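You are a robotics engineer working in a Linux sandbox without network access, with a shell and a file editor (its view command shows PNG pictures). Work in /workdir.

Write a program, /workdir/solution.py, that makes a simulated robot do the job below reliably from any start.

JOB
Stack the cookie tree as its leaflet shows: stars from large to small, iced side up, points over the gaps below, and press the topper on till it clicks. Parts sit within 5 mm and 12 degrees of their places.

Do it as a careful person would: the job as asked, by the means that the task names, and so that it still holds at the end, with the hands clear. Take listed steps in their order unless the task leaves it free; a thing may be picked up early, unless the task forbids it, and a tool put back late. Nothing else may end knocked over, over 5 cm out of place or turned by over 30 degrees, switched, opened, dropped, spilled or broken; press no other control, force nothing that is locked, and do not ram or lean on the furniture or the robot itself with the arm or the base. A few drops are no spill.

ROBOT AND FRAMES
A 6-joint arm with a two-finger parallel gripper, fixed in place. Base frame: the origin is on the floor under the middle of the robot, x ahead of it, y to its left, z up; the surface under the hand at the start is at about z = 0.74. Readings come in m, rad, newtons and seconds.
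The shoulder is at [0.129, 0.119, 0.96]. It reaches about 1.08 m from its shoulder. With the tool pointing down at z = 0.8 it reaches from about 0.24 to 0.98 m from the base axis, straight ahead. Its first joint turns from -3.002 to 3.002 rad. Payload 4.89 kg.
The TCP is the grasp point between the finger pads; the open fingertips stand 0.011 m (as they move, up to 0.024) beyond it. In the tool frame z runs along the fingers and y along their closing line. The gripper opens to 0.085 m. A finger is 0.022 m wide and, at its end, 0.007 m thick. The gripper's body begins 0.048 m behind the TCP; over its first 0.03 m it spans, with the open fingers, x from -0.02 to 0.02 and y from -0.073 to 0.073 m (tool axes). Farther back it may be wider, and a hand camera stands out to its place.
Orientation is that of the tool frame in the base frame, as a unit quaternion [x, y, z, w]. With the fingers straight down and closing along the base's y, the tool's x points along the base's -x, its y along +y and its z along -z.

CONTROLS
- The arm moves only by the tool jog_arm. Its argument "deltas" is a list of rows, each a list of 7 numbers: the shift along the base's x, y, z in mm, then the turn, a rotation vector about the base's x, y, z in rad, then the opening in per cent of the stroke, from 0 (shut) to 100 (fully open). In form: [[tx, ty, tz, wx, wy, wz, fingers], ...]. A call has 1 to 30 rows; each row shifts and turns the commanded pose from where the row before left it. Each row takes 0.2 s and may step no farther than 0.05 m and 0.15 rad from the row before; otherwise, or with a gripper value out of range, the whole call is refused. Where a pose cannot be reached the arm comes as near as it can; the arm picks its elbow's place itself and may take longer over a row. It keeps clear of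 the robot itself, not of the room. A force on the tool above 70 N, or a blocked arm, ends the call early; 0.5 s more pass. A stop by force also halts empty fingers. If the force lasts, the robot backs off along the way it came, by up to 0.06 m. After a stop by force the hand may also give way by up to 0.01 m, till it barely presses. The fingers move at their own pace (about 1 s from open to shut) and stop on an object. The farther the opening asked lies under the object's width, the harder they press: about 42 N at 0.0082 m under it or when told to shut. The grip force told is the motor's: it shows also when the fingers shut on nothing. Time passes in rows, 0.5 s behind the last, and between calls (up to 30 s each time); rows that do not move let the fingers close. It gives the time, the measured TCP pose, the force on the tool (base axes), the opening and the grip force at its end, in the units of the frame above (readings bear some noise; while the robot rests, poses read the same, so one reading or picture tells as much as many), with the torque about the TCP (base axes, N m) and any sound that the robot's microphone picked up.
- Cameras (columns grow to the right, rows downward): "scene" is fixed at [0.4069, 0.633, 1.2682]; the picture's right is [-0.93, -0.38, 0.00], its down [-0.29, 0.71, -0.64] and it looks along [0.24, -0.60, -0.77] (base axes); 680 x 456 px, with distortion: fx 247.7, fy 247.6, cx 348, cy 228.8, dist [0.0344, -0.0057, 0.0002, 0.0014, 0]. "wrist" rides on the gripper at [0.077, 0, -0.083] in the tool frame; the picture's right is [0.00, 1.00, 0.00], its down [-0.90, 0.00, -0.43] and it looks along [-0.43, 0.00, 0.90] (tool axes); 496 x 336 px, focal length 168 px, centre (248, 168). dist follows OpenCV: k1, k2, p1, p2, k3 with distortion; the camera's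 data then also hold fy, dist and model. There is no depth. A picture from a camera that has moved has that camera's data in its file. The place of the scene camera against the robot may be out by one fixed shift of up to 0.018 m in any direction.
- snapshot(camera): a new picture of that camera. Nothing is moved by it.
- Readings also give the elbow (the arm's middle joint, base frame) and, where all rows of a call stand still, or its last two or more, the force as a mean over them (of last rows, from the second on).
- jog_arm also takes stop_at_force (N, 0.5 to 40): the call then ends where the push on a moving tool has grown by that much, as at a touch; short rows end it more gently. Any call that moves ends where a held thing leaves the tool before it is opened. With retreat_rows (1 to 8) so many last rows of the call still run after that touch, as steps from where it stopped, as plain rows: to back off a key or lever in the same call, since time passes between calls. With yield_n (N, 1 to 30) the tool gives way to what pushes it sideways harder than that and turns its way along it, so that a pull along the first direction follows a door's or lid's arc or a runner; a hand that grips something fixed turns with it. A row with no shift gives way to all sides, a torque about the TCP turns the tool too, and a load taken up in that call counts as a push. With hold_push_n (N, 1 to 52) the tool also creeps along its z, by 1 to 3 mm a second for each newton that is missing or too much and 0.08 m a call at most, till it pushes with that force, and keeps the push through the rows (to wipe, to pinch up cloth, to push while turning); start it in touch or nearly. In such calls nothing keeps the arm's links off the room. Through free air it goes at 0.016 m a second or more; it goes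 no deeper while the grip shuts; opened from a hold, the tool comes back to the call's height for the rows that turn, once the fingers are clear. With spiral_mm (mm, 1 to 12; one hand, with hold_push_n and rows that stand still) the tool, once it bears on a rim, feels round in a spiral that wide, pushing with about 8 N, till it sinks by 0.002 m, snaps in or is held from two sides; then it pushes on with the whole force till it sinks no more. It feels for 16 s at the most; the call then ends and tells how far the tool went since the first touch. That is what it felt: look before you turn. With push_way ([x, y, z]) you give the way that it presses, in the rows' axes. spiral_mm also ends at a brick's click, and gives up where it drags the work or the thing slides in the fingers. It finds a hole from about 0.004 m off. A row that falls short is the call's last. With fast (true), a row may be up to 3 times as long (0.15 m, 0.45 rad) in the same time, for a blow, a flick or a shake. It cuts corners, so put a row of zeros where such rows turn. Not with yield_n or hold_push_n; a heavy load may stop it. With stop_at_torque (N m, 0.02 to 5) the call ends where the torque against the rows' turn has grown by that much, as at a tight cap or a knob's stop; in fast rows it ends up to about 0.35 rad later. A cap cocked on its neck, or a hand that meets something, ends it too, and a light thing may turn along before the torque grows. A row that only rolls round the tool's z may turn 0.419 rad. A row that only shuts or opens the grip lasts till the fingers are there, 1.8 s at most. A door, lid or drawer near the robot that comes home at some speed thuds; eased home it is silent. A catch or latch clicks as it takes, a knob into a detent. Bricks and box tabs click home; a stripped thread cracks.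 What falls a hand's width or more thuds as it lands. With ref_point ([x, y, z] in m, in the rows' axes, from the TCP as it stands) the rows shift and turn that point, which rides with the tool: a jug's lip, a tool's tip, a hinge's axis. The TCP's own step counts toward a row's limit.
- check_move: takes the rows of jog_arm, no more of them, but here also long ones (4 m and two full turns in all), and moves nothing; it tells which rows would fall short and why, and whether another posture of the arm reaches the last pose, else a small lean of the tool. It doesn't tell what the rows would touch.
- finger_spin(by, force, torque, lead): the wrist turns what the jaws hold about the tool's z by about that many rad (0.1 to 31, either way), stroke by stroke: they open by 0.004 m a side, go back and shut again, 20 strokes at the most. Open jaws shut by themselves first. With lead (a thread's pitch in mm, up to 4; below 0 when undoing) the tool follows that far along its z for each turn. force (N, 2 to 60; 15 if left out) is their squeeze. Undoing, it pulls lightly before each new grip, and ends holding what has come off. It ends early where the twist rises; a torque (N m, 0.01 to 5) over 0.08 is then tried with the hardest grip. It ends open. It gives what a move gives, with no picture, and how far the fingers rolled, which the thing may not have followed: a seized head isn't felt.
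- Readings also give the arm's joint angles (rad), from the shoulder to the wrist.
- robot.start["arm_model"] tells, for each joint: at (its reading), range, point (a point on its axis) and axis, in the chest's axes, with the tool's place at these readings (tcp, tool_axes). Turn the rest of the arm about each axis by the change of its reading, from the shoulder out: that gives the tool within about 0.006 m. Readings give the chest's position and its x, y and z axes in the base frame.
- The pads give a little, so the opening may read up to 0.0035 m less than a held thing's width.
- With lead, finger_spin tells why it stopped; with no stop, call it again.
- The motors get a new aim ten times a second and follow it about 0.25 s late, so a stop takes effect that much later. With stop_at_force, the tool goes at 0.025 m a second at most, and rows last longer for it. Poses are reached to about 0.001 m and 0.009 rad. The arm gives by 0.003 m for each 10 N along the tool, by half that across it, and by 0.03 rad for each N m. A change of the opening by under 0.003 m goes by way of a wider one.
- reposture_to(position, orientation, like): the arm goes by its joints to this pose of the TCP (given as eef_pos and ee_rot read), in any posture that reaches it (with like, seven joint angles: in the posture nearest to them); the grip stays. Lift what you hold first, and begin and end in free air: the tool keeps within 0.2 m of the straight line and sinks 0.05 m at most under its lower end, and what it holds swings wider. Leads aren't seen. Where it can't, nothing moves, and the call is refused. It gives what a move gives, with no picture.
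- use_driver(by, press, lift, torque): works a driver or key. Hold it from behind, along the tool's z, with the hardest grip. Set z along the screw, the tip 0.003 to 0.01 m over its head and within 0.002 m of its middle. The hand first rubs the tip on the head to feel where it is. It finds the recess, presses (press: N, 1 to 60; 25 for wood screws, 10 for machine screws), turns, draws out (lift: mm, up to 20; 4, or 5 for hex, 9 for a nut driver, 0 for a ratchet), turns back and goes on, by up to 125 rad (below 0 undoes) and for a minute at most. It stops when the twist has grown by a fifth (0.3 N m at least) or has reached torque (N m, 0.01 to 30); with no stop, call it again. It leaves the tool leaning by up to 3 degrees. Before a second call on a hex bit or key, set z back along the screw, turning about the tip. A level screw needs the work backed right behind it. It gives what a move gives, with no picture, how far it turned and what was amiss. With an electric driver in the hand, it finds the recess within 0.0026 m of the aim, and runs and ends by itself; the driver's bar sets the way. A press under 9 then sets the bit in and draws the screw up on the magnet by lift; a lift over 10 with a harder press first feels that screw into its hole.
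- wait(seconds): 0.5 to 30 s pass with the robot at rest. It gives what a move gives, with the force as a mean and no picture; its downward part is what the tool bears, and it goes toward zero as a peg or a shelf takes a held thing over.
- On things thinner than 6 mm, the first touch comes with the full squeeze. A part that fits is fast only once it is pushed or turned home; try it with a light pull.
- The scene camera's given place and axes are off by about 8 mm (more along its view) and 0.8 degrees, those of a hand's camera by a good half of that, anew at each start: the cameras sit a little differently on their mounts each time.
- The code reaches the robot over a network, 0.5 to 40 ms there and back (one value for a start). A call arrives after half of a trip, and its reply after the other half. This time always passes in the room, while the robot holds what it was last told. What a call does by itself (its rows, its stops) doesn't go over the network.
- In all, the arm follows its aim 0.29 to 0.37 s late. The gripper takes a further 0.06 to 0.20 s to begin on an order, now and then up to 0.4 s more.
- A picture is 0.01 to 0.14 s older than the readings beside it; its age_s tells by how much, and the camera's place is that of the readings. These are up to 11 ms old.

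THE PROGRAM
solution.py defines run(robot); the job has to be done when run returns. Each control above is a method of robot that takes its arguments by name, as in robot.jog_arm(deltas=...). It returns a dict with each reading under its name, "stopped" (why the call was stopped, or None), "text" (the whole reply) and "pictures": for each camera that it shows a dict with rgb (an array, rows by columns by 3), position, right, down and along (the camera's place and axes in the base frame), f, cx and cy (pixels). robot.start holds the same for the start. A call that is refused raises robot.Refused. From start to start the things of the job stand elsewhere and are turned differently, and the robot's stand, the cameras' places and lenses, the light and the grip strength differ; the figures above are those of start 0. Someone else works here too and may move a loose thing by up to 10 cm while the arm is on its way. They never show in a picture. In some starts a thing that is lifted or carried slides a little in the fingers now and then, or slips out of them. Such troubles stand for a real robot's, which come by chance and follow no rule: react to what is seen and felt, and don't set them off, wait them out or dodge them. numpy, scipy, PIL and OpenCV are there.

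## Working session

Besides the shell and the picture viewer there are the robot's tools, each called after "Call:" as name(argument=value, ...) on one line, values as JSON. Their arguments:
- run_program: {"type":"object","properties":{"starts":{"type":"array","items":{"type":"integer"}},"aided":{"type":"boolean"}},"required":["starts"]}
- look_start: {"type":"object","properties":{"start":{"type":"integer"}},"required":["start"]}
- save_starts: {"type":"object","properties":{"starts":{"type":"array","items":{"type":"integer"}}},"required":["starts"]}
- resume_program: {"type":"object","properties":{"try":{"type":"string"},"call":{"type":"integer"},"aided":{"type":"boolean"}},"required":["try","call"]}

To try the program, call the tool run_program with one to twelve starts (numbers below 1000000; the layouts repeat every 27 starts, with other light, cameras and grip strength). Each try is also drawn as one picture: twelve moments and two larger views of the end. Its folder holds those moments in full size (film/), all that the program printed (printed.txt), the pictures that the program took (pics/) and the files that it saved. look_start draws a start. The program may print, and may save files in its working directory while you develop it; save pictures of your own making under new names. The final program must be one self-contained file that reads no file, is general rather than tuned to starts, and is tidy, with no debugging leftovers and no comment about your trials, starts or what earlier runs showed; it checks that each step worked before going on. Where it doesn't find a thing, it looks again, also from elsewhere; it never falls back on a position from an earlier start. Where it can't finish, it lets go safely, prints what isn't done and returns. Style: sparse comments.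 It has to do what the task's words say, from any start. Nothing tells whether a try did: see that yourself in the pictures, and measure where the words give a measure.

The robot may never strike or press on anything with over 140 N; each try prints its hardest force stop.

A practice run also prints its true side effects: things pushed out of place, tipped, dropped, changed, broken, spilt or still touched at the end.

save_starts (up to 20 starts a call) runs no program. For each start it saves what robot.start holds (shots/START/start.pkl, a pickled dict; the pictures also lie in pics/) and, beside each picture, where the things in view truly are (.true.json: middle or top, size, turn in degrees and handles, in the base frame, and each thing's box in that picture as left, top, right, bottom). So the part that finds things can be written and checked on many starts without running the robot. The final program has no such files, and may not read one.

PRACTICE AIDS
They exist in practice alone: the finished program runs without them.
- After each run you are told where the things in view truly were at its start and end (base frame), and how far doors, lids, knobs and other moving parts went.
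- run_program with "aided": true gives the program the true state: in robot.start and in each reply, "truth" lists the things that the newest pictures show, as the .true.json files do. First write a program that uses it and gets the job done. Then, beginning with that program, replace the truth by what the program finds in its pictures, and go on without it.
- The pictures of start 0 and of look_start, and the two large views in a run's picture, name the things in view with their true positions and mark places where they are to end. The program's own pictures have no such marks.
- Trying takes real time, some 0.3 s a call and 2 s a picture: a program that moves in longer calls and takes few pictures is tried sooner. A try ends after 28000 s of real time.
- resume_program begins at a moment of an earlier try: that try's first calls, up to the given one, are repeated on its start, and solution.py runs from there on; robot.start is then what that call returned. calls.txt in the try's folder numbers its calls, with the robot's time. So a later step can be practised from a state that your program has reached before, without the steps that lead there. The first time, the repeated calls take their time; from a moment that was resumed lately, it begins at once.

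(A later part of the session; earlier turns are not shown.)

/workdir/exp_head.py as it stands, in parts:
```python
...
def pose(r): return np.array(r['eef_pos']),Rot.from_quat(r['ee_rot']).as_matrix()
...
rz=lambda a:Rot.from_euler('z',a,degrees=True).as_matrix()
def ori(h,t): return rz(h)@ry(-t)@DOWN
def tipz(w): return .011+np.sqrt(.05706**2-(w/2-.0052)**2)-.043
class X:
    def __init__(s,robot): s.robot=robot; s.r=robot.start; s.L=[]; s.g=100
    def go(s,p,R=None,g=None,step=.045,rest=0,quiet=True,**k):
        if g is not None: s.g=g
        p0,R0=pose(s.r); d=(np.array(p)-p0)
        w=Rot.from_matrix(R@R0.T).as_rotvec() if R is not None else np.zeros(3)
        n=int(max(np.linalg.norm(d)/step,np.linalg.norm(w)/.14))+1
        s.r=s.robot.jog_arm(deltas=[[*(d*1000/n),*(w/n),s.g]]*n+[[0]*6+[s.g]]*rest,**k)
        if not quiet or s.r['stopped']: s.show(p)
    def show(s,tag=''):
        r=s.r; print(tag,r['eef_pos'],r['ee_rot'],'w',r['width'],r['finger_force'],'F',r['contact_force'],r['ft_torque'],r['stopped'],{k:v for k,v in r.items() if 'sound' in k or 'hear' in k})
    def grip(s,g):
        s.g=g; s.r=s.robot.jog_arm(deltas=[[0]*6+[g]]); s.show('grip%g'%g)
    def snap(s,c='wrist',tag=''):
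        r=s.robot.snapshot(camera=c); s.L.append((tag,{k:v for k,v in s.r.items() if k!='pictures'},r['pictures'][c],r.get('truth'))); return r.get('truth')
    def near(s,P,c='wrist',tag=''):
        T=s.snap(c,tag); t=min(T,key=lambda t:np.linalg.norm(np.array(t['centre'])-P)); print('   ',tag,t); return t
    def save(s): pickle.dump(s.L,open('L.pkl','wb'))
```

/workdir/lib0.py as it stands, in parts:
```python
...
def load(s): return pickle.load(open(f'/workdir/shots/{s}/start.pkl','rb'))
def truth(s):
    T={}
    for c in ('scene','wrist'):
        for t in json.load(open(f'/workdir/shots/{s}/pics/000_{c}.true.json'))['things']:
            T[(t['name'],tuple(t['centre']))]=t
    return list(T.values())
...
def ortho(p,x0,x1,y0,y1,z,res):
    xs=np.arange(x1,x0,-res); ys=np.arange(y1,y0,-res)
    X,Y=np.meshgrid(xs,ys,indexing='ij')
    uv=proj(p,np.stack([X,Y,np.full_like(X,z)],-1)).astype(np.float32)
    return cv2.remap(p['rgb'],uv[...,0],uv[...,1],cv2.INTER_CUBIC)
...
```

```bash
cd /workdir/runs/006_start0; cut -c1-200 printed.txt | head -52; cd /workdir;  python3 -c "
from lib0 import *
L=pickle.load(open('runs/006_start0/L.pkl','rb'))
R=lambda im:cv2.resize(im[110:260,140:356][::-1,::-1,::-1],None,fx=3.6,fy=3.6,interpolation=cv2.INTER_CUBIC)
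cv2.imwrite('pics/a.png',np.vstack([np.hstack([R(L[i][2]['rgb']) for i in r]) for r in ((0,1),(10,11))]))
"
```

```text
[0.48, 0.1, np.float64(0.7471804770700834)] [0.4803, 0.1002, 0.7508] [0.0, 1.0, 0.0, 0.0] w 0.0854 0.0 F [0.6, 0.5, 0.2] [0.01, 0.02, -0.02] stopped in row 13: the force on the tool changed by as much
   tip z 0 100 0.7397930982283076
wait [0.4803, 0.1002, 0.7508] [0.0, 1.0, 0.0, 0.0] w 0.0854 0.0 F [1.3, 0.9, -0.2] [0.01, 0.04, -0.01] None {}
[0.48, 0.1, np.float64(0.755508650729756)] [0.4796, 0.0991, 0.7592] [0.0, 1.0, 0.0, 0.0] w 0.0593 0.0 F [-0.1, -0.1, 0.2] [0.01, -0.01, 0.01] stopped in row 15: the force on the tool changed by as muc
   tip z 0 70 0.7396438063856533
wait [0.4796, 0.0991, 0.7593] [0.0, 1.0, 0.0, 0.0] w 0.0593 0.0 F [0.8, -0.4, -0.3] [0.01, -0.01, 0.01] None {}
[0.48, 0.1, np.float64(0.7605582982417257)] [0.4795, 0.0986, 0.7639] [0.0, 1.0, 0.0, 0.0] w 0.0251 0.1 F [-0.6, -0.6, 0.8] [0.04, 0.01, 0.05] stopped in row 14: the force on the tool changed by as muc
   tip z 0 30 0.739315363392525
wait [0.4797, 0.0986, 0.7639] [0.0, 1.0, 0.0, 0.0] w 0.0251 0.0 F [0.3, 0.8, 0.2] [-0.01, -0.01, -0.01] None {}
[0.48, 0.1, np.float64(0.7553772542813649)] [0.4793, 0.1006, 0.759] [0.001, 0.954, 0.001, 0.299] w 0.0724 0.4 F [0.2, 0.6, 0.9] [-0.04, 0.0, 0.02] stopped in row 14: the force on the tool changed by a
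   tip z 35 85 0.7395716527555517
wait [0.4794, 0.1005, 0.759] [0.001, 0.954, 0.0, 0.3] w 0.0724 0.4 F [0.5, -0.5, 0.5] [-0.05, 0.0, -0.01] None {}
[0.48, 0.1, np.float64(0.7624263210088299)] [0.4803, 0.1, 0.7657] [0.0, 0.954, 0.0, 0.3] w 0.0254 0.1 F [-0.1, -0.6, 1.3] [-0.02, 0.01, 0.01] stopped in row 13: the force on the tool changed by as muc
   tip z 35 30 0.7392605582127116
wait [0.4803, 0.1, 0.7658] [0.0, 0.954, 0.0, 0.3] w 0.0254 0.0 F [0.3, 0.0, 1.2] [-0.01, 0.01, -0.02] None {}
[0.48, 0.1, np.float64(0.7559799427060184)] [0.4809, 0.1005, 0.7595] [-0.003, 0.985, 0.0, 0.174] w 0.0687 0.1 F [-0.3, 1.1, 0.1] [0.01, -0.02, -0.03] stopped in row 13: the force on the tool changed b
   tip z 20 80 0.7396756560184717
wait [0.4809, 0.1005, 0.7595] [-0.003, 0.985, 0.0, 0.175] w 0.0687 0.0 F [-0.4, -0.9, -1.1] [0.01, 0.0, 0.01] None {}
    before {'name': 'star cookie', 'centre': [0.89, 0.529, 0.754], 'size': [0.114, 0.101, 0.012], 'yaw': -176.0, 'tilt': 0, 'foot_top_z': [0.748, 0.76]}
[0.8849 0.5286 0.7694] [0.8853, 0.5291, 0.7697] [-0.035, 0.953, 0.008, 0.302] w 0.0853 0.1 F [-0.6, -0.2, -0.4] [0.01, 0.02, -0.04] None {}
grip80 [0.8853, 0.5292, 0.7702] [-0.034, 0.952, 0.009, 0.303] w 0.069 1.4 F [0.3, 0.6, 3.0] [0.07, 0.0, -0.01] None {}
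grip70 [0.8853, 0.529, 0.7743] [-0.034, 0.951, 0.009, 0.306] w 0.0624 13.0 F [-0.2, -1.5, 9.1] [0.0, -0.08, 0.03] None {}
grip60 [0.8852, 0.5292, 0.7784] [-0.033, 0.95, 0.009, 0.309] w 0.0563 23.4 F [0.8, -0.4, 13.3] [-0.01, -0.07, 0.05] None {}
    closed {'name': 'star cookie', 'centre': [0.888, 0.529, 0.754], 'size': [0.114, 0.101, 0.012], 'yaw': -176.0, 'tilt': 0, 'foot_top_z': [0.748, 0.76]}
[0.8849 0.5286 0.7894] [0.8838, 0.528, 0.7828] [-0.033, 0.955, 0.01, 0.294] w 0.0512 0.1 F [0.0, 0.1, 0.6] [-0.01, 0.03, -0.02] stopped in row 3: the held thing left the tool; the commanded pose is no
    lifted {'name': 'star cookie', 'centre': [0.886, 0.528, 0.754], 'size': [0.114, 0.101, 0.012], 'yaw': -176.0, 'tilt': 0, 'foot_top_z': [0.748, 0.76]}
 [0.8839, 0.528, 0.7825] [-0.033, 0.955, 0.01, 0.293] w 0.0508 0.1 F [0.0, 0.2, 1.5] [0.0, -0.01, -0.01] None {}
    lifted {'name': 'star cookie', 'centre': [0.886, 0.528, 0.754], 'size': [0.114, 0.101, 0.012], 'yaw': -176.0, 'tilt': 0, 'foot_top_z': [0.748, 0.76]}
[0.8849 0.5286 0.7704] [0.8853, 0.5289, 0.7811] [-0.032, 0.952, 0.009, 0.304] w 0.053 4.8 F [-3.5, -2.7, 16.9] [-0.28, -0.01, -0.01] None {}
grip100 [0.8851, 0.5288, 0.7808] [-0.032, 0.952, 0.009, 0.305] w 0.0851 0.1 F [0.4, 0.9, 0.0] [-0.01, 0.0, -0.05] None {}
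    after {'name': 'star cookie', 'centre': [0.887, 0.529, 0.754], 'size': [0.114, 0.101, 0.012], 'yaw': -176.0, 'tilt': 0, 'foot_top_z': [0.748, 0.76]}
    before {'name': 'star cookie', 'centre': [0.887, 0.529, 0.754], 'size': [0.114, 0.101, 0.012], 'yaw': -176.0, 'tilt': 0, 'foot_top_z': [0.748, 0.76]}
[0.882  0.5286 0.7694] [0.8825, 0.5295, 0.7686] [-0.033, 0.97, 0.007, 0.24] w 0.0851 0.1 F [0.5, 0.5, -0.2] [0.02, 0.0, -0.01] None {}
grip80 [0.8828, 0.5292, 0.7709] [-0.032, 0.97, 0.012, 0.24] w 0.0688 2.0 F [-0.1, 0.0, 2.5] [-0.03, -0.03, 0.02] None {}
grip70 [0.8826, 0.529, 0.7752] [-0.031, 0.969, 0.013, 0.244] w 0.0619 10.8 F [0.0, -0.9, 9.6] [0.02, -0.05, 0.01] None {}
grip60 [0.8836, 0.5293, 0.7793] [-0.031, 0.968, 0.013, 0.247] w 0.0558 20.2 F [0.6, -0.6, 15.0] [0.01, -0.04, 0.01] None {}
    closed {'name': 'star cookie', 'centre': [0.884, 0.53, 0.754], 'size': [0.114, 0.101, 0.012], 'yaw': -176.0, 'tilt': 0, 'foot_top_z': [0.748, 0.76]}
[0.882  0.5286 0.7894] [0.8812, 0.5284, 0.7821] [-0.033, 0.971, 0.006, 0.238] w 0.0512 3.5 F [-1.1, -0.8, 4.6] [-0.02, 0.04, 0.02] None {}
    lifted {'name': 'star cookie', 'centre': [0.881, 0.528, 0.754], 'size': [0.114, 0.101, 0.012], 'yaw': -176.0, 'tilt': 0, 'foot_top_z': [0.748, 0.76]}
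 [0.8813, 0.5284, 0.782] [-0.033, 0.971, 0.006, 0.237] w 0.0512 3.3 F [-1.2, -0.9, 5.1] [0.0, 0.03, 0.0] None {}
    lifted {'name': 'star cookie', 'centre': [0.881, 0.528, 0.754], 'size': [0.114, 0.101, 0.012], 'yaw': -176.0, 'tilt': 0, 'foot_top_z': [0.748, 0.76]}
[0.882  0.5286 0.7704] [0.8813, 0.5287, 0.7816] [-0.035, 0.969, 0.007, 0.245] w 0.0526 5.7 F [-3.7, -1.9, 21.4] [-0.18, 0.05, 0.0] None {}
grip100 [0.8814, 0.5289, 0.7826] [-0.035, 0.969, 0.006, 0.245] w 0.0852 0.0 F [-0.7, 0.3, 0.2] [0.01, 0.01, 0.01] None {}
    after {'name': 'star cookie', 'centre': [0.881, 0.528, 0.754], 'size': [0.114, 0.101, 0.012], 'yaw': -176.0, 'tilt': 0, 'foot_top_z': [0.748, 0.76]}
    before {'name': 'star cookie', 'centre': [0.881, 0.528, 0.754], 'size': [0.114, 0.101, 0.012], 'yaw': -176.0, 'tilt': 0, 'foot_top_z': [0.748, 0.76]}
[0.8772 0.5277 0.769 ] [0.877, 0.5283, 0.7691] [-0.034, 0.984, 0.009, 0.173] w 0.0852 0.0 F [-0.1, 0.7, 0.0] [0.02, -0.02, -0.01] None {}
grip80 [0.877, 0.5284, 0.77] [-0.034, 0.984, 0.01, 0.174] w 0.0717 15.7 F [-0.3, -0.1, 3.0] [-0.01, -0.02, 0.0] None {}
grip70 [0.8786, 0.5282, 0.7743] [-0.031, 0.984, 0.014, 0.177] w 0.0676 31.6 F [1.8, 0.3, 7.6] [0.45, 0.0, -0.11] None {}
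grip60 [0.8795, 0.5279, 0.7795] [-0.033, 0.983, 0.009, 0.18] w 0.0561 26.4 F [2.8, -1.3, 13.8] [-0.01, -0.07, 0.08] None {}
    closed {'name': 'star cookie', 'centre': [0.878, 0.528, 0.754], 'size': [0.114, 0.101, 0.012], 'yaw': -176.0, 'tilt': 0, 'foot_top_z': [0.748, 0.76]}
[0.8772 0.5277 0.789 ] [0.8756, 0.5289, 0.782] [-0.033, 0.985, 0.005, 0.171] w 0.0514 3.9 F [1.7, 0.4, 5.0] [-0.03, -0.05, 0.03] None {}
    lifted {'name': 'star cookie', 'centre': [0.873, 0.529, 0.754], 'size': [0.114, 0.101, 0.012], 'yaw': -176.0, 'tilt': 0, 'foot_top_z': [0.748, 0.76]}
```

View /workdir/pics/a.png

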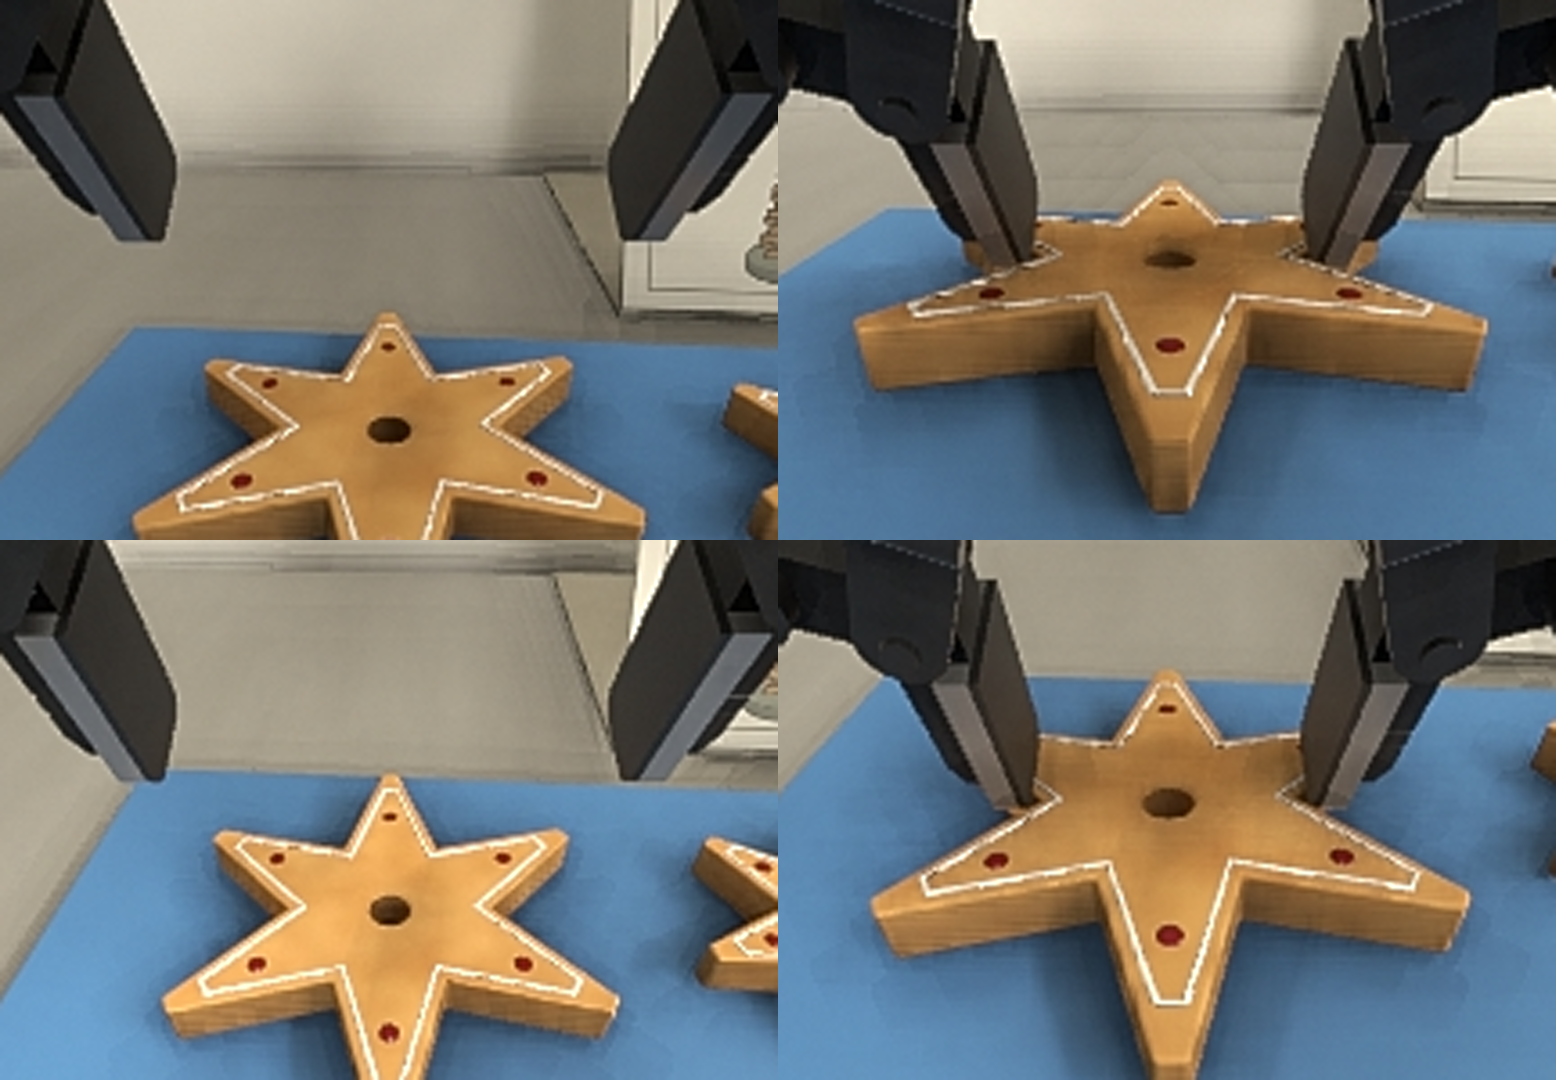

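```bash
cd /workdir; grep "held thing" runs/006_start0/printed.txt; python3 -c "
from lib0 import *
for s in range(27):
    T=truth(s); st=np.array([t for t in T if t['name']=='tree stand'][0]['centre'])
    o=sorted([(round(float(np.hypot(t['centre'][0]-.06,t['centre'][1])),3),int(t['size'][0]*1000),t['tilt']) for t in T],reverse=True)
    D=np.array([t['centre'] for t in T])-st
    print(s,round(np.hypot(st[0]-.06,st[1]),2),o[:4],'near',o[-1][:2],'rel',D.min(0)[:2].round(2),D.max(0)[:2].round(2))
"
python3 -c "
from lib0 import *
L=pickle.load(open('runs/006_start0/L.pkl','rb'))
p=L[10][2]
im=ortho(p,.881-.07,.881+.07,.528-.07,.528+.07,.760,.00015)[:,:,::-1].copy()
cv2.imwrite('pics/a.png',im)
"
```

```text
[0.8849 0.5286 0.7894] [0.8838, 0.528, 0.7828] [-0.033, 0.955, 0.01, 0.294] w 0.0512 0.1 F [0.0, 0.1, 0.6] [-0.01, 0.03, -0.02] stopped in row 3: the held thing left the tool; the commanded pose is now the measured one {}
0 0.67 [(0.984, 114, 0), (0.959, 54, 0), (0.921, 84, 0), (0.908, 24, 0)] near (0.545, 24) rel [-0.15 -0.4 ] [0.23 0.44]
1 0.72 [(1.012, 104, 6), (0.922, 24, 0), (0.906, 24, 0), (0.895, 94, 0)] near (0.536, 24) rel [-0.22 -0.41] [0.25 0.41]
2 0.62 [(0.876, 114, 0), (0.801, 24, 0), (0.794, 84, 6), (0.756, 94, 0)] near (0.461, 24) rel [-0.23 -0.44] [0.2 0.4]
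3 0.66 [(0.935, 114, 5), (0.858, 84, 0), (0.824, 24, 0), (0.822, 24, 0)] near (0.407, 24) rel [-0.23 -0.42] [0.17 0.41]
4 0.67 [(1.0, 114, 0), (0.892, 54, 0), (0.841, 104, 0), (0.823, 24, 0)] near (0.451, 24) rel [-0.21 -0.39] [0.19 0.38]
5 0.61 [(0.933, 114, 7), (0.88, 24, 0), (0.849, 84, 0), (0.812, 104, 9)] near (0.324, 74) rel [-0.26 -0.39] [0.21 0.4 ]
6 0.59 [(1.051, 24, 0), (0.974, 24, 0), (0.885, 64, 9), (0.871, 24, 0)] near (0.54, 24) rel [-0.03 -0.39] [0.29 0.45]
7 0.53 [(0.903, 114, 0), (0.823, 54, 15), (0.818, 84, 0), (0.779, 24, 0)] near (0.306, 74) rel [-0.16 -0.36] [0.27 0.38]
8 0.57 [(0.91, 114, 0), (0.746, 104, 0), (0.699, 24, 0), (0.679, 84, 0)] near (0.33, 24) rel [-0.27 -0.38] [0.22 0.39]
9 0.6 [(0.862, 114, 0), (0.777, 54, 15), (0.771, 24, 28), (0.767, 84, 0)] near (0.371, 74) rel [-0.24 -0.37] [0.16 0.37]
10 0.56 [(0.905, 114, 0), (0.829, 24, 0), (0.784, 54, 0), (0.757, 84, 0)] near (0.344, 74) rel [-0.2 -0.4] [0.21 0.45]
11 0.6 [(0.897, 114, 0), (0.831, 104, 0), (0.795, 24, 0), (0.785, 84, 0)] near (0.378, 64) rel [-0.22 -0.46] [0.2  0.44]
12 0.7 [(1.015, 114, 7), (0.923, 54, 0), (0.858, 24, 0), (0.829, 24, 0)] near (0.491, 74) rel [-0.19 -0.46] [0.23 0.36]
13 0.58 [(0.927, 24, 0), (0.889, 114, 8), (0.868, 104, 6), (0.734, 64, 0)] near (0.428, 24) rel [-0.17 -0.33] [0.3  0.43]
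14 0.64 [(0.961, 114, 0), (0.858, 24, 0), (0.807, 104, 0), (0.785, 94, 0)] near (0.454, 24) rel [-0.22 -0.44] [0.2  0.43]
15 0.54 [(0.867, 114, 6), (0.813, 24, 0), (0.772, 24, 0), (0.74, 84, 0)] near (0.364, 104) rel [-0.17 -0.43] [0.15 0.42]
16 0.5 [(0.856, 114, 0), (0.805, 54, 0), (0.761, 104, 0), (0.752, 84, 0)] near (0.344, 24) rel [-0.16 -0.43] [0.23 0.44]
17 0.68 [(0.943, 24, 0), (0.876, 84, 0), (0.875, 114, 0), (0.836, 94, 0)] near (0.478, 24) rel [-0.2  -0.36] [0.16 0.47]
18 0.54 [(0.788, 114, 0), (0.771, 104, 8), (0.714, 24, 0), (0.7, 54, 0)] near (0.379, 24) rel [-0.18 -0.39] [0.15 0.38]
19 0.7 [(1.012, 54, 0), (0.922, 24, 0), (0.887, 24, 0), (0.873, 114, 4)] near (0.528, 24) rel [-0.21 -0.39] [0.21 0.41]
20 0.54 [(0.932, 114, 9), (0.882, 64, 0), (0.78, 84, 0), (0.768, 74, 8)] near (0.35, 104) rel [-0.17 -0.31] [0.25 0.46]
21 0.63 [(0.974, 114, 5), (0.916, 104, 6), (0.861, 24, 0), (0.833, 84, 0)] near (0.49, 24) rel [-0.21 -0.38] [0.26 0.32]
22 0.62 [(0.945, 24, 0), (0.892, 104, 0), (0.88, 114, 0), (0.833, 24, 0)] near (0.472, 64) rel [-0.15 -0.47] [0.23 0.44]
23 0.68 [(1.017, 114, 8), (0.915, 24, 0), (0.893, 64, 0), (0.848, 54, 0)] near (0.409, 74) rel [-0.23 -0.41] [0.2  0.39]
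24 0.68 [(0.914, 114, 0), (0.809, 84, 0), (0.808, 24, 0), (0.794, 104, 0)] near (0.512, 54) rel [-0.22 -0.43] [0.13 0.37]
25 0.74 [(1.044, 114, 0), (0.948, 24, 0), (0.946, 104, 8), (0.906, 24, 0)] near (0.504, 54) rel [-0.27 -0.4 ] [0.2  0.36]
26 0.71 [(1.037, 114, 6), (0.923, 84, 0), (0.911, 104, 8), (0.882, 24, 0)] near (0.492, 24) rel [-0.2  -0.36] [0.23 0.45]
```

View /workdir/pics/a.png

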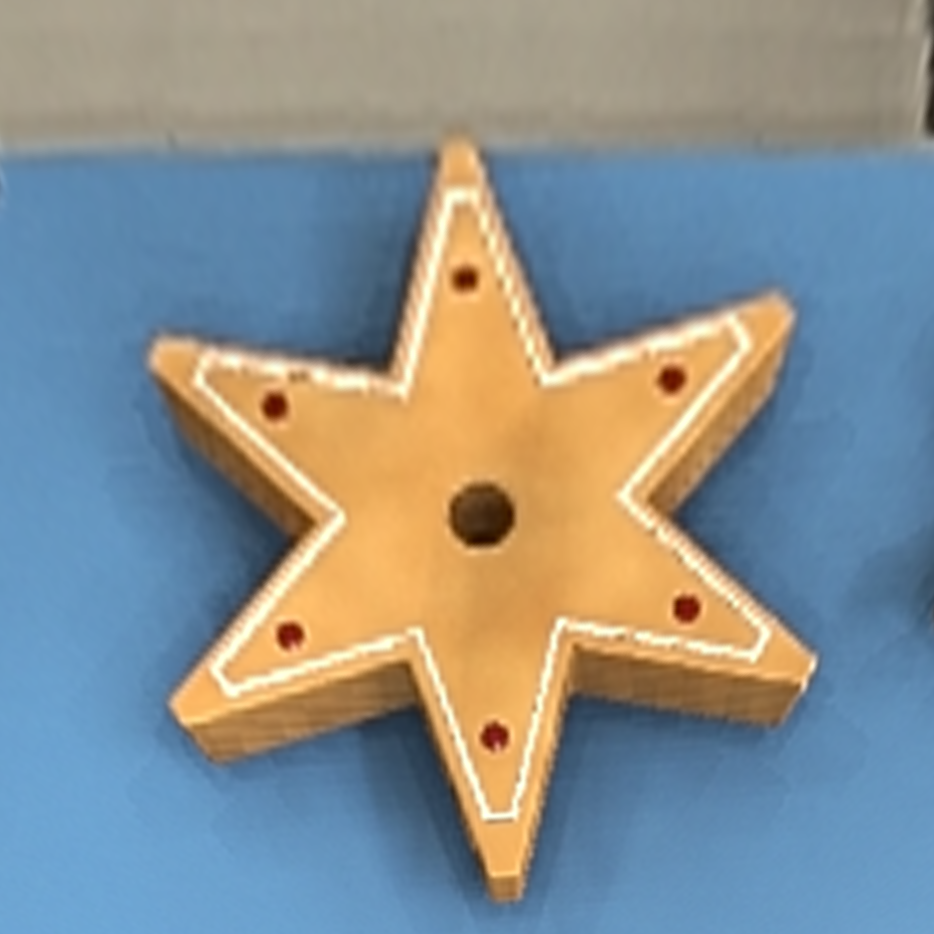

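```bash
cd /workdir; python3 - <<'E'
s=open('exp_head.py').read()
s=s.replace("s.L=[]; s.g=100","s.L=[]; s.g=100; s.p,s.R=pose(s.r)")
s=s.replace("p0,R0=pose(s.r); d=","p0,R0=s.p,s.R; d=")
s=s.replace("        if not quiet or","        s.p=np.array(p,float); s.R=R if R is not None else s.R\n        if s.r['stopped']: s.p,s.R=pose(s.r)\n        if not quiet or")
s=s.replace("s.show('grip%g'%g)","s.show('grip%g'%g)\n        if s.r['stopped']: s.p,s.R=pose(s.r)")
s=s.replace("print('   ',tag,t)","print('   ',tag,t['centre'],t['yaw'],t['tilt'],t['foot_top_z'])")
open('exp_head.py','w').write(s)
E
cat exp_head.py > solution.py; cat >> solution.py <<'E'
def run(robot):
    x=X(robot)
    R=ori(0,35)
    def err(): 
        p,Rm=pose(x.r); return np.r_[(p-x.p)*1000,Rot.from_matrix(Rm@x.R.T).as_rotvec()*1000].round(1)
    x.go([.6,0.1,.95],R,30,rest=2); print('e',err())
    for ax in range(3):
        for st in [.0003]*5+[-.0003]*5:
            d=np.zeros(3); d[ax]=st; x.go(x.p+d,R); print(ax,st,err())
    for k in range(8):
        x.go(x.p+[0,0,-.02],R,step=.005); print('down',err())
    x.go([.48,.3,.95],ori(0,0),100)
    x.go([.6,.5,.95],ori(0,0),100)
    C=np.array([.89,.529,.748])
    for t,g in ((35,55),(25,55),(25,66)):
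        R=ori(34,t); f=rz(34)@np.array([1,0,0])
        P=C+[0,0,.0008]-f*(.048+.002)-R@np.array([.011,0,tipz(.060)])
        x.go(P+[0,0,.05],R,90); x.near(C,tag='before')
        x.go(P+[0,0,.004],R,step=.02);x.go(P,R,quiet=False); x.grip(g); x.near(C,tag='closed')
        x.go(P+[0,0,.05],R,step=.01,quiet=False); x.near(C,tag='lifted')
        x.r=robot.wait(seconds=20); x.show(); x.near(C,tag='waited')
        x.go(P+[-.2,0,.15],R); x.go(P+[0,0,.05],R); x.near(C,tag='moved')
        x.go(P+[0,0,.0005],R,step=.01,quiet=False); x.grip(90)
        x.go(P+[0,0,.05],R,90); tt=x.near(C,tag='after'); C[:2]=tt['centre'][:2]
    x.go([.6,.5,.95],ori(0,0),100)
    C=np.array([.586,.44,.74])
    for t,g in ((35,0),(35,22)):
        R=ori(90,t); f=rz(90)@np.array([1,0,0])
        P=C+[0,0,.0008]-f*(.003)-R@np.array([.011,0,tipz(.023)])
        x.go(P+[0,0,.05],R,50); x.near(C,tag='before')
        x.go(P+[0,0,.004],R,step=.02);x.go(P,R,quiet=False); x.grip(g); x.near(C,tag='closed')
        x.go(P+[0,0,.05],R,step=.01,quiet=False); x.near(C,tag='lifted')
        x.r=robot.wait(seconds=20); x.show(); x.near(C,tag='waited')
        x.go(P+[0,0,.0005],R,step=.01,quiet=False); x.grip(50)
        x.go(P+[0,0,.05],R,50); tt=x.near(C,tag='after'); C[:2]=tt['centre'][:2]
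    x.save()
E
```

```text
(no output)
```

Call:
run_program(starts=[0], aided=true)

```text
start 0: the program ran to its end; ended at 212 s after 121 calls; force stops 0; side effects: none; picture: runs/007_start0/film.png
truly, at the start (base frame, m): tree stand middle [0.688, 0.242, 0.849], turned 73.0 degrees; fondant ring middle [0.538, 0.403, 0.745], turned -68.0 degrees; star cookie middle [0.89, 0.529, 0.754], turned -176.0 degrees; fondant ring middle [0.82, 0.215, 0.745], turned -80.0 degrees; star cookie middle [0.915, -0.162, 0.754], turned -141.0 degrees; fondant ring middle [0.664, 0.678, 0.745], turned -15.0 degrees; star cookie middle [0.892, 0.108, 0.752], turned -18.0 degrees; fondant ring middle [0.664, 0.618, 0.753], turned 112.0 degrees; star cookie middle [0.884, 0.412, 0.754], turned -14.0 degrees; fondant ring middle [0.586, 0.44, 0.745], turned 71.0 degrees; star cookie middle [0.784, -0.124, 0.754], turned 8.0 degrees; fondant ring middle [0.767, -0.046, 0.753], turned 57.0 degrees; star cookie middle [0.563, 0.529, 0.746], turned 22.0 degrees; fondant ring middle [0.612, -0.05, 0.745], turned 66.0 degrees; star cookie middle [0.731, 0.685, 0.746], turned 17.0 degrees; fondant ring middle [0.587, -0.14, 0.745], turned 144.0 degrees
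truly, at the end (base frame, m): tree stand middle [0.685, 0.236, 0.849], turned 77.0 degrees; fondant ring middle [0.538, 0.403, 0.745], turned -68.0 degrees; star cookie middle [0.891, 0.53, 0.754], turned -175.0 degrees; fondant ring middle [0.82, 0.215, 0.745], turned -80.0 degrees; star cookie middle [0.915, -0.162, 0.754], turned -141.0 degrees; fondant ring middle [0.664, 0.678, 0.745], turned -15.0 degrees; star cookie middle [0.892, 0.108, 0.752], turned -18.0 degrees; fondant ring middle [0.664, 0.618, 0.753], turned 112.0 degrees; star cookie middle [0.884, 0.412, 0.754], turned -14.0 degrees; fondant ring middle [0.584, 0.44, 0.745], turned 67.0 degrees; star cookie middle [0.563, 0.529, 0.746], turned 22.0 degrees; star cookie middle [0.731, 0.685, 0.746], turned 17.0 degrees; star cookie middle [0.898, 0.217, 0.746], turned -66.0 degrees; pastry board middle [0.804, 0.487, 0.744], turned -90.0 degrees
[0.851  0.503  0.7715] [0.8571, 0.5099, 0.8246] [-0.287, 0.931, 0.063, 0.217] w 0.0563 0.1 F [0.3, -0.6, 0.6] [-0.01, 0.0, 0.01] stopped in row 4: the arm was blocked (forearm on something outside); the commanded pose is now the measured one {}
grip90 [0.8571, 0.51, 0.8246] [-0.287, 0.931, 0.063, 0.218] w 0.0763 0.1 F [0.7, 0.4, -0.7] [-0.02, -0.03, -0.03] None {}
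    after [0.891, 0.53, 0.754] -175.0 0 [0.748, 0.76]
    before [0.586, 0.44, 0.745] 71.0 0 [0.74, 0.751]
[0.586  0.4318 0.7674] [0.584, 0.4317, 0.7668] [-0.673, 0.676, 0.211, 0.212] w 0.0424 0.0 F [-0.4, -0.7, -0.1] [0.02, 0.01, -0.01] None {}
grip0 [0.5839, 0.4317, 0.7668] [-0.673, 0.676, 0.211, 0.212] w 0.0223 41.5 F [0.2, -0.4, 0.0] [0.04, -0.01, -0.02] None {}
    closed [0.584, 0.44, 0.746] 67.0 1 [0.74, 0.752]
[0.586  0.4318 0.8174] [0.5848, 0.4321, 0.8157] [-0.674, 0.676, 0.211, 0.212] w 0.0223 41.8 F [-0.5, 0.2, -0.3] [-0.01, 0.01, 0.0] None {}
    lifted [0.585, 0.441, 0.795] 68.0 1 [0.789, 0.801]
 [0.5848, 0.4321, 0.8156] [-0.673, 0.676, 0.21, 0.212] w 0.0218 41.9 F [-0.9, 0.1, 0.7] [0.01, 0.02, 0.01] None {}
    waited [0.585, 0.441, 0.795] 68.0 1 [0.789, 0.801]
[0.586  0.4318 0.7679] [0.5848, 0.4325, 0.7672] [-0.673, 0.676, 0.211, 0.213] w 0.0218 41.9 F [0.5, 0.7, 0.2] [0.01, -0.01, 0.0] None {}
grip50 [0.5847, 0.4325, 0.7672] [-0.673, 0.676, 0.21, 0.213] w 0.0425 0.0 F [-0.2, 0.4, 1.0] [0.01, -0.01, 0.0] None {}
    after [0.585, 0.441, 0.745] 68.0 0 [0.74, 0.751]
    before [0.585, 0.441, 0.745] 68.0 0 [0.74, 0.751]
[0.585  0.4328 0.7674] [0.5845, 0.4331, 0.767] [-0.673, 0.676, 0.211, 0.213] w 0.0425 0.1 F [-0.7, -0.5, -0.6] [-0.02, -0.01, 0.0] None {}
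grip22 [0.5845, 0.4331, 0.7669] [-0.673, 0.676, 0.211, 0.213] w 0.0222 14.6 F [-0.6, 0.3, 0.0] [0.01, -0.02, -0.01] None {}
    closed [0.584, 0.441, 0.746] 68.0 0 [0.74, 0.751]
[0.585  0.4328 0.8174] [0.5837, 0.433, 0.8161] [-0.674, 0.676, 0.21, 0.212] w 0.0222 14.5 F [-0.6, -0.8, -1.0] [0.0, 0.0, 0.0] None {}
    lifted [0.584, 0.441, 0.795] 68.0 0 [0.789, 0.8]
 [0.5837, 0.433, 0.816] [-0.673, 0.676, 0.211, 0.213] w 0.0222 14.0 F [-0.4, -0.1, 0.8] [0.0, 0.0, -0.01] None {}
    waited [0.584, 0.441, 0.795] 67.0 0 [0.789, 0.8]
[0.585  0.4328 0.7679] [0.5839, 0.4325, 0.767] [-0.673, 0.676, 0.211, 0.213] w 0.0222 13.6 F [0.4, 0.0, -0.1] [-0.03, 0.02, 0.03] None {}
grip50 [0.5838, 0.4325, 0.767] [-0.673, 0.676, 0.211, 0.213] w 0.0428 0.0 F [0.7, 0.3, -0.6] [0.02, 0.02, -0.02] None {}
    after [0.584, 0.44, 0.745] 67.0 0 [0.74, 0.751]
```

```bash
cd /workdir; cut -c1-170 runs/007_start0/printed.txt
```

```text
e [-1.3  0.2  0.7 -3.8  3.4 -1.2]
0 0.0003 [-0.1 -0.4  0.5 -1.9  3.4 -0.6]
0 0.0003 [-0.4 -0.4  0.5 -3.8  1.5 -1.2]
0 0.0003 [-0.7 -0.4  0.5 -3.8  1.5 -1.2]
0 0.0003 [-0.2  0.1 -0.4 -1.9  3.4 -0.6]
0 0.0003 [-0.5  0.1 -0.3 -1.9  1.5 -0.6]
0 -0.0003 [-0.2  0.1 -0.3 -1.9  1.5 -0.6]
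0 -0.0003 [ 0.1  0.1 -0.3 -1.9  1.5 -0.6]
0 -0.0003 [-0.4 -0.4  0.5 -1.9  1.5 -0.6]
0 -0.0003 [-0.1 -0.4  0.4 -1.9  1.5 -0.6]
0 -0.0003 [-0.9 -0.9 -0.6 -1.9  1.5 -0.6]
1 0.0003 [-0.9 -1.2 -0.6 -1.9  1.5 -0.6]
1 0.0003 [ 0.  -0.1 -0.2 -1.9  3.4 -0.6]
1 0.0003 [-0.4 -0.4  0.6 -1.9  1.5 -0.6]
1 0.0003 [-0.3 -0.7  0.5 -1.9  1.5 -0.6]
1 0.0003 [-0.3 -1.   0.5 -1.9  1.5 -0.6]
1 -0.0003 [-0.3 -0.7  0.5 -1.9  1.5 -0.6]
1 -0.0003 [-0.3 -0.4  0.5 -1.9  1.5 -0.6]
1 -0.0003 [-0.3 -0.1  0.5 -1.9  1.5 -0.6]
1 -0.0003 [-0.3  0.2  0.5 -1.9  1.5 -0.6]
1 -0.0003 [ 0.2 -0.4  0.4 -1.9  1.5 -0.6]
2 0.0003 [ 0.1 -0.4  0.  -1.9  1.5 -0.6]
2 0.0003 [ 0.1 -0.4 -0.2 -1.9  1.5 -0.6]
2 0.0003 [ 0.1 -0.4 -0.5 -1.9  1.5 -0.6]
2 0.0003 [-0.2 -0.4  0.5 -1.9  1.5 -0.6]
2 0.0003 [-0.2 -0.4  0.2 -1.9  1.5 -0.6]
2 -0.0003 [-0.2 -0.4  0.5 -1.9  1.5 -0.6]
2 -0.0003 [ 0.3 -0.5 -0.3 -1.9  3.4 -0.6]
2 -0.0003 [ 0.2 -0.5  0.  -3.8  1.5 -1.2]
2 -0.0003 [ 0.2 -0.5  0.3 -3.8  1.5 -1.2]
2 -0.0003 [ 0.2 -0.5  0.6 -3.8  1.5 -1.2]
down [-0.7 -0.6 -0.1 -1.9  3.4 -0.6]
down [-0.6 -0.6  0.2 -1.9  1.5 -0.6]
down [-0.8 -0.5  0.7 -1.9  1.5 -0.6]
down [-0.4 -0.3 -0.4 -1.9  3.4 -0.6]
down [-0.3 -0.3  0.1 -3.8  1.5 -1.2]
down [-0.3 -0.3  0.3 -1.9  3.4 -0.6]
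down [-0.2 -0.3  0.5 -1.9  1.5 -0.6]
down [ 0.2 -0.1  0.5 -1.9  1.5 -0.6]
[0.8468 0.4999 0.821 ] [0.828, 0.5021, 0.838] [-0.256, 0.927, 0.079, 0.262] w 0.0772 0.1 F [0.3, 0.1, 0.9] [0.04, -0.02, -0.01] stopped in row 7: the arm was blocked; the
    before [0.89, 0.529, 0.754] -176.0 0 [0.748, 0.76]
[0.8468 0.4999 0.771 ] [0.8473, 0.4994, 0.771] [-0.28, 0.912, 0.088, 0.287] w 0.0772 0.1 F [0.1, -0.3, 0.5] [0.01, -0.03, -0.01] None {}
grip55 [0.8473, 0.4995, 0.7712] [-0.28, 0.912, 0.088, 0.288] w 0.0607 41.8 F [0.7, -0.2, 2.0] [0.05, -0.04, 0.0] None {}
    closed [0.89, 0.529, 0.754] -175.0 0 [0.748, 0.76]
[0.8468 0.4999 0.821 ] [0.8467, 0.4994, 0.8199] [-0.28, 0.912, 0.088, 0.287] w 0.0607 41.8 F [-0.8, 0.0, -0.5] [0.01, 0.04, -0.02] None {}
    lifted [0.89, 0.529, 0.803] -175.0 0 [0.797, 0.809]
 [0.8467, 0.4994, 0.8198] [-0.28, 0.912, 0.087, 0.287] w 0.0607 41.4 F [-0.7, 0.1, -0.6] [-0.03, 0.03, -0.01] None {}
    waited [0.89, 0.529, 0.803] -175.0 0 [0.796, 0.809]
    moved [0.89, 0.529, 0.803] -175.0 0 [0.797, 0.809]
[0.8468 0.4999 0.7715] [0.8474, 0.5001, 0.7716] [-0.28, 0.912, 0.088, 0.288] w 0.0607 41.8 F [0.6, -0.9, 0.0] [0.01, 0.02, 0.0] None {}
grip90 [0.8475, 0.5003, 0.7708] [-0.28, 0.911, 0.088, 0.288] w 0.0764 0.0 F [-0.7, 0.0, -0.2] [-0.02, 0.04, -0.01] None {}
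    after [0.891, 0.53, 0.754] -175.0 0 [0.748, 0.76]
    before [0.891, 0.53, 0.754] -175.0 0 [0.748, 0.76]
[0.851 0.503 0.775] [0.856, 0.5049, 0.8162] [-0.286, 0.93, 0.065, 0.222] w 0.0764 0.0 F [0.3, -0.2, 0.8] [0.0, 0.03, 0.0] stopped in row 3: the arm was blocked (forearm o
[0.851 0.503 0.771] [0.8584, 0.5059, 0.8182] [-0.286, 0.929, 0.065, 0.227] w 0.0764 0.0 F [0.8, -0.1, -1.0] [0.0, 0.0, 0.03] stopped in row 2: the arm was blocked (forear
grip55 [0.8584, 0.5057, 0.8187] [-0.286, 0.928, 0.065, 0.228] w 0.0462 0.0 F [0.2, 0.3, -0.8] [0.0, 0.01, 0.0] None {}
    closed [0.891, 0.53, 0.754] -175.0 0 [0.748, 0.76]
[0.851 0.503 0.821] [0.8502, 0.5021, 0.82] [-0.287, 0.933, 0.063, 0.206] w 0.0462 0.1 F [0.0, -0.4, -0.3] [0.0, 0.0, -0.04] None {}
    lifted [0.891, 0.53, 0.754] -175.0 0 [0.748, 0.76]
 [0.8502, 0.5022, 0.8199] [-0.287, 0.933, 0.063, 0.206] w 0.0462 0.0 F [0.0, -0.8, 1.2] [0.02, 0.0, 0.01] None {}
    waited [0.891, 0.53, 0.754] -175.0 0 [0.748, 0.76]
    moved [0.891, 0.53, 0.754] -175.0 0 [0.748, 0.76]
[0.851  0.503  0.7715] [0.855, 0.5053, 0.815] [-0.286, 0.931, 0.064, 0.219] w 0.0462 0.1 F [-0.4, -0.7, 0.5] [-0.02, 0.01, 0.01] stopped in row 5: the arm was blocked (fo
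grip90 [0.855, 0.5049, 0.8136] [-0.287, 0.931, 0.064, 0.216] w 0.0761 0.1 F [0.4, 0.2, 0.0] [-0.02, -0.03, 0.0] None {}
    after [0.891, 0.53, 0.754] -175.0 0 [0.748, 0.76]
    before [0.891, 0.53, 0.754] -175.0 0 [0.748, 0.76]
[0.851 0.503 0.775] [0.855, 0.5041, 0.8138] [-0.287, 0.931, 0.063, 0.216] w 0.0761 0.0 F [-0.1, -0.4, 0.3] [0.02, -0.01, 0.03] stopped in row 3: the arm was blocked (fore
[0.851 0.503 0.771] [0.8581, 0.5063, 0.8171] [-0.286, 0.929, 0.064, 0.225] w 0.0761 0.1 F [0.2, 0.2, -0.3] [-0.02, 0.04, 0.0] stopped in row 1: the arm was blocked (forea
grip66 [0.8584, 0.506, 0.8155] [-0.287, 0.93, 0.064, 0.221] w 0.0563 0.1 F [0.0, 0.2, 0.1] [-0.02, -0.02, 0.0] None {}
    closed [0.891, 0.53, 0.754] -175.0 0 [0.748, 0.76]
[0.851 0.503 0.821] [0.8515, 0.5021, 0.8184] [-0.287, 0.934, 0.062, 0.205] w 0.0563 0.1 F [0.1, 0.5, 0.6] [-0.01, 0.0, 0.0] None {}
    lifted [0.891, 0.53, 0.754] -175.0 0 [0.748, 0.76]
 [0.8515, 0.5023, 0.8185] [-0.287, 0.934, 0.062, 0.205] w 0.0563 0.1 F [0.2, 0.0, -0.4] [0.02, -0.01, -0.01] None {}
    waited [0.891, 0.53, 0.754] -175.0 0 [0.748, 0.76]
    moved [0.891, 0.53, 0.754] -175.0 0 [0.748, 0.76]
[0.851  0.503  0.7715] [0.8571, 0.5099, 0.8246] [-0.287, 0.931, 0.063, 0.217] w 0.0563 0.1 F [0.3, -0.6, 0.6] [-0.01, 0.0, 0.01] stopped in row 4: the arm was blocked (fo
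grip90 [0.8571, 0.51, 0.8246] [-0.287, 0.931, 0.063, 0.218] w 0.0763 0.1 F [0.7, 0.4, -0.7] [-0.02, -0.03, -0.03] None {}
    after [0.891, 0.53, 0.754] -175.0 0 [0.748, 0.76]
    before [0.586, 0.44, 0.745] 71.0 0 [0.74, 0.751]
[0.586  0.4318 0.7674] [0.584, 0.4317, 0.7668] [-0.673, 0.676, 0.211, 0.212] w 0.0424 0.0 F [-0.4, -0.7, -0.1] [0.02, 0.01, -0.01] None {}
grip0 [0.5839, 0.4317, 0.7668] [-0.673, 0.676, 0.211, 0.212] w 0.0223 41.5 F [0.2, -0.4, 0.0] [0.04, -0.01, -0.02] None {}
    closed [0.584, 0.44, 0.746] 67.0 1 [0.74, 0.752]
[0.586  0.4318 0.8174] [0.5848, 0.4321, 0.8157] [-0.674, 0.676, 0.211, 0.212] w 0.0223 41.8 F [-0.5, 0.2, -0.3] [-0.01, 0.01, 0.0] None {}
    lifted [0.585, 0.441, 0.795] 68.0 1 [0.789, 0.801]
 [0.5848, 0.4321, 0.8156] [-0.673, 0.676, 0.21, 0.212] w 0.0218 41.9 F [-0.9, 0.1, 0.7] [0.01, 0.02, 0.01] None {}
    waited [0.585, 0.441, 0.795] 68.0 1 [0.789, 0.801]
[0.586  0.4318 0.7679] [0.5848, 0.4325, 0.7672] [-0.673, 0.676, 0.211, 0.213] w 0.0218 41.9 F [0.5, 0.7, 0.2] [0.01, -0.01, 0.0] None {}
grip50 [0.5847, 0.4325, 0.7672] [-0.673, 0.676, 0.21, 0.213] w 0.0425 0.0 F [-0.2, 0.4, 1.0] [0.01, -0.01, 0.0] None {}
    after [0.585, 0.441, 0.745] 68.0 0 [0.74, 0.751]
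    before [0.585, 0.441, 0.745] 68.0 0 [0.74, 0.751]
[0.585  0.4328 0.7674] [0.5845, 0.4331, 0.767] [-0.673, 0.676, 0.211, 0.213] w 0.0425 0.1 F [-0.7, -0.5, -0.6] [-0.02, -0.01, 0.0] None {}
grip22 [0.5845, 0.4331, 0.7669] [-0.673, 0.676, 0.211, 0.213] w 0.0222 14.6 F [-0.6, 0.3, 0.0] [0.01, -0.02, -0.01] None {}
    closed [0.584, 0.441, 0.746] 68.0 0 [0.74, 0.751]
[0.585  0.4328 0.8174] [0.5837, 0.433, 0.8161] [-0.674, 0.676, 0.21, 0.212] w 0.0222 14.5 F [-0.6, -0.8, -1.0] [0.0, 0.0, 0.0] None {}
    lifted [0.584, 0.441, 0.795] 68.0 0 [0.789, 0.8]
 [0.5837, 0.433, 0.816] [-0.673, 0.676, 0.211, 0.213] w 0.0222 14.0 F [-0.4, -0.1, 0.8] [0.0, 0.0, -0.01] None {}
    waited [0.584, 0.441, 0.795] 67.0 0 [0.789, 0.8]
[0.585  0.4328 0.7679] [0.5839, 0.4325, 0.767] [-0.673, 0.676, 0.211, 0.213] w 0.0222 13.6 F [0.4, 0.0, -0.1] [-0.03, 0.02, 0.03] None {}
grip50 [0.5838, 0.4325, 0.767] [-0.673, 0.676, 0.211, 0.213] w 0.0428 0.0 F [0.7, 0.3, -0.6] [0.02, 0.02, -0.02] None {}
    after [0.584, 0.44, 0.745] 67.0 0 [0.74, 0.751]
```

```bash
cd /workdir; python3 -c "
from lib0 import *
L=pickle.load(open('runs/007_start0/L.pkl','rb'))
M=pickle.load(open('runs/005_start0/L.pkl','rb'))
print([(i,l[0]) for i,l in enumerate(L)])
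def R(im,u,v,w): return cv2.resize(im[v-w:v+w,u-w:u+w][::-1,::-1,::-1],(500,500),interpolation=cv2.INTER_CUBIC)
a=[R(L[18][2]['rgb'],248,150,30),R(L[19][2]['rgb'],248,196,30),R(L[20][2]['rgb'],248,196,30)]
b=[R(M[11][2]['rgb'],248,180,20),R(M[14][2]['rgb'],248,78,20),R(L[2][2]['rgb'],248,196,70)]
cv2.imwrite('pics/a.png',np.vstack([np.hstack(a),np.hstack(b)]))
"
```

```text
[(0, 'before'), (1, 'closed'), (2, 'lifted'), (3, 'waited'), (4, 'moved'), (5, 'after'), (6, 'before'), (7, 'closed'), (8, 'lifted'), (9, 'waited'), (10, 'moved'), (11, 'after'), (12, 'before'), (13, 'closed'), (14, 'lifted'), (15, 'waited'), (16, 'moved'), (17, 'after'), (18, 'before'), (19, 'closed'), (20, 'lifted'), (21, 'waited'), (22, 'after'), (23, 'before'), (24, 'closed'), (25, 'lifted'), (26, 'waited'), (27, 'after')]
```

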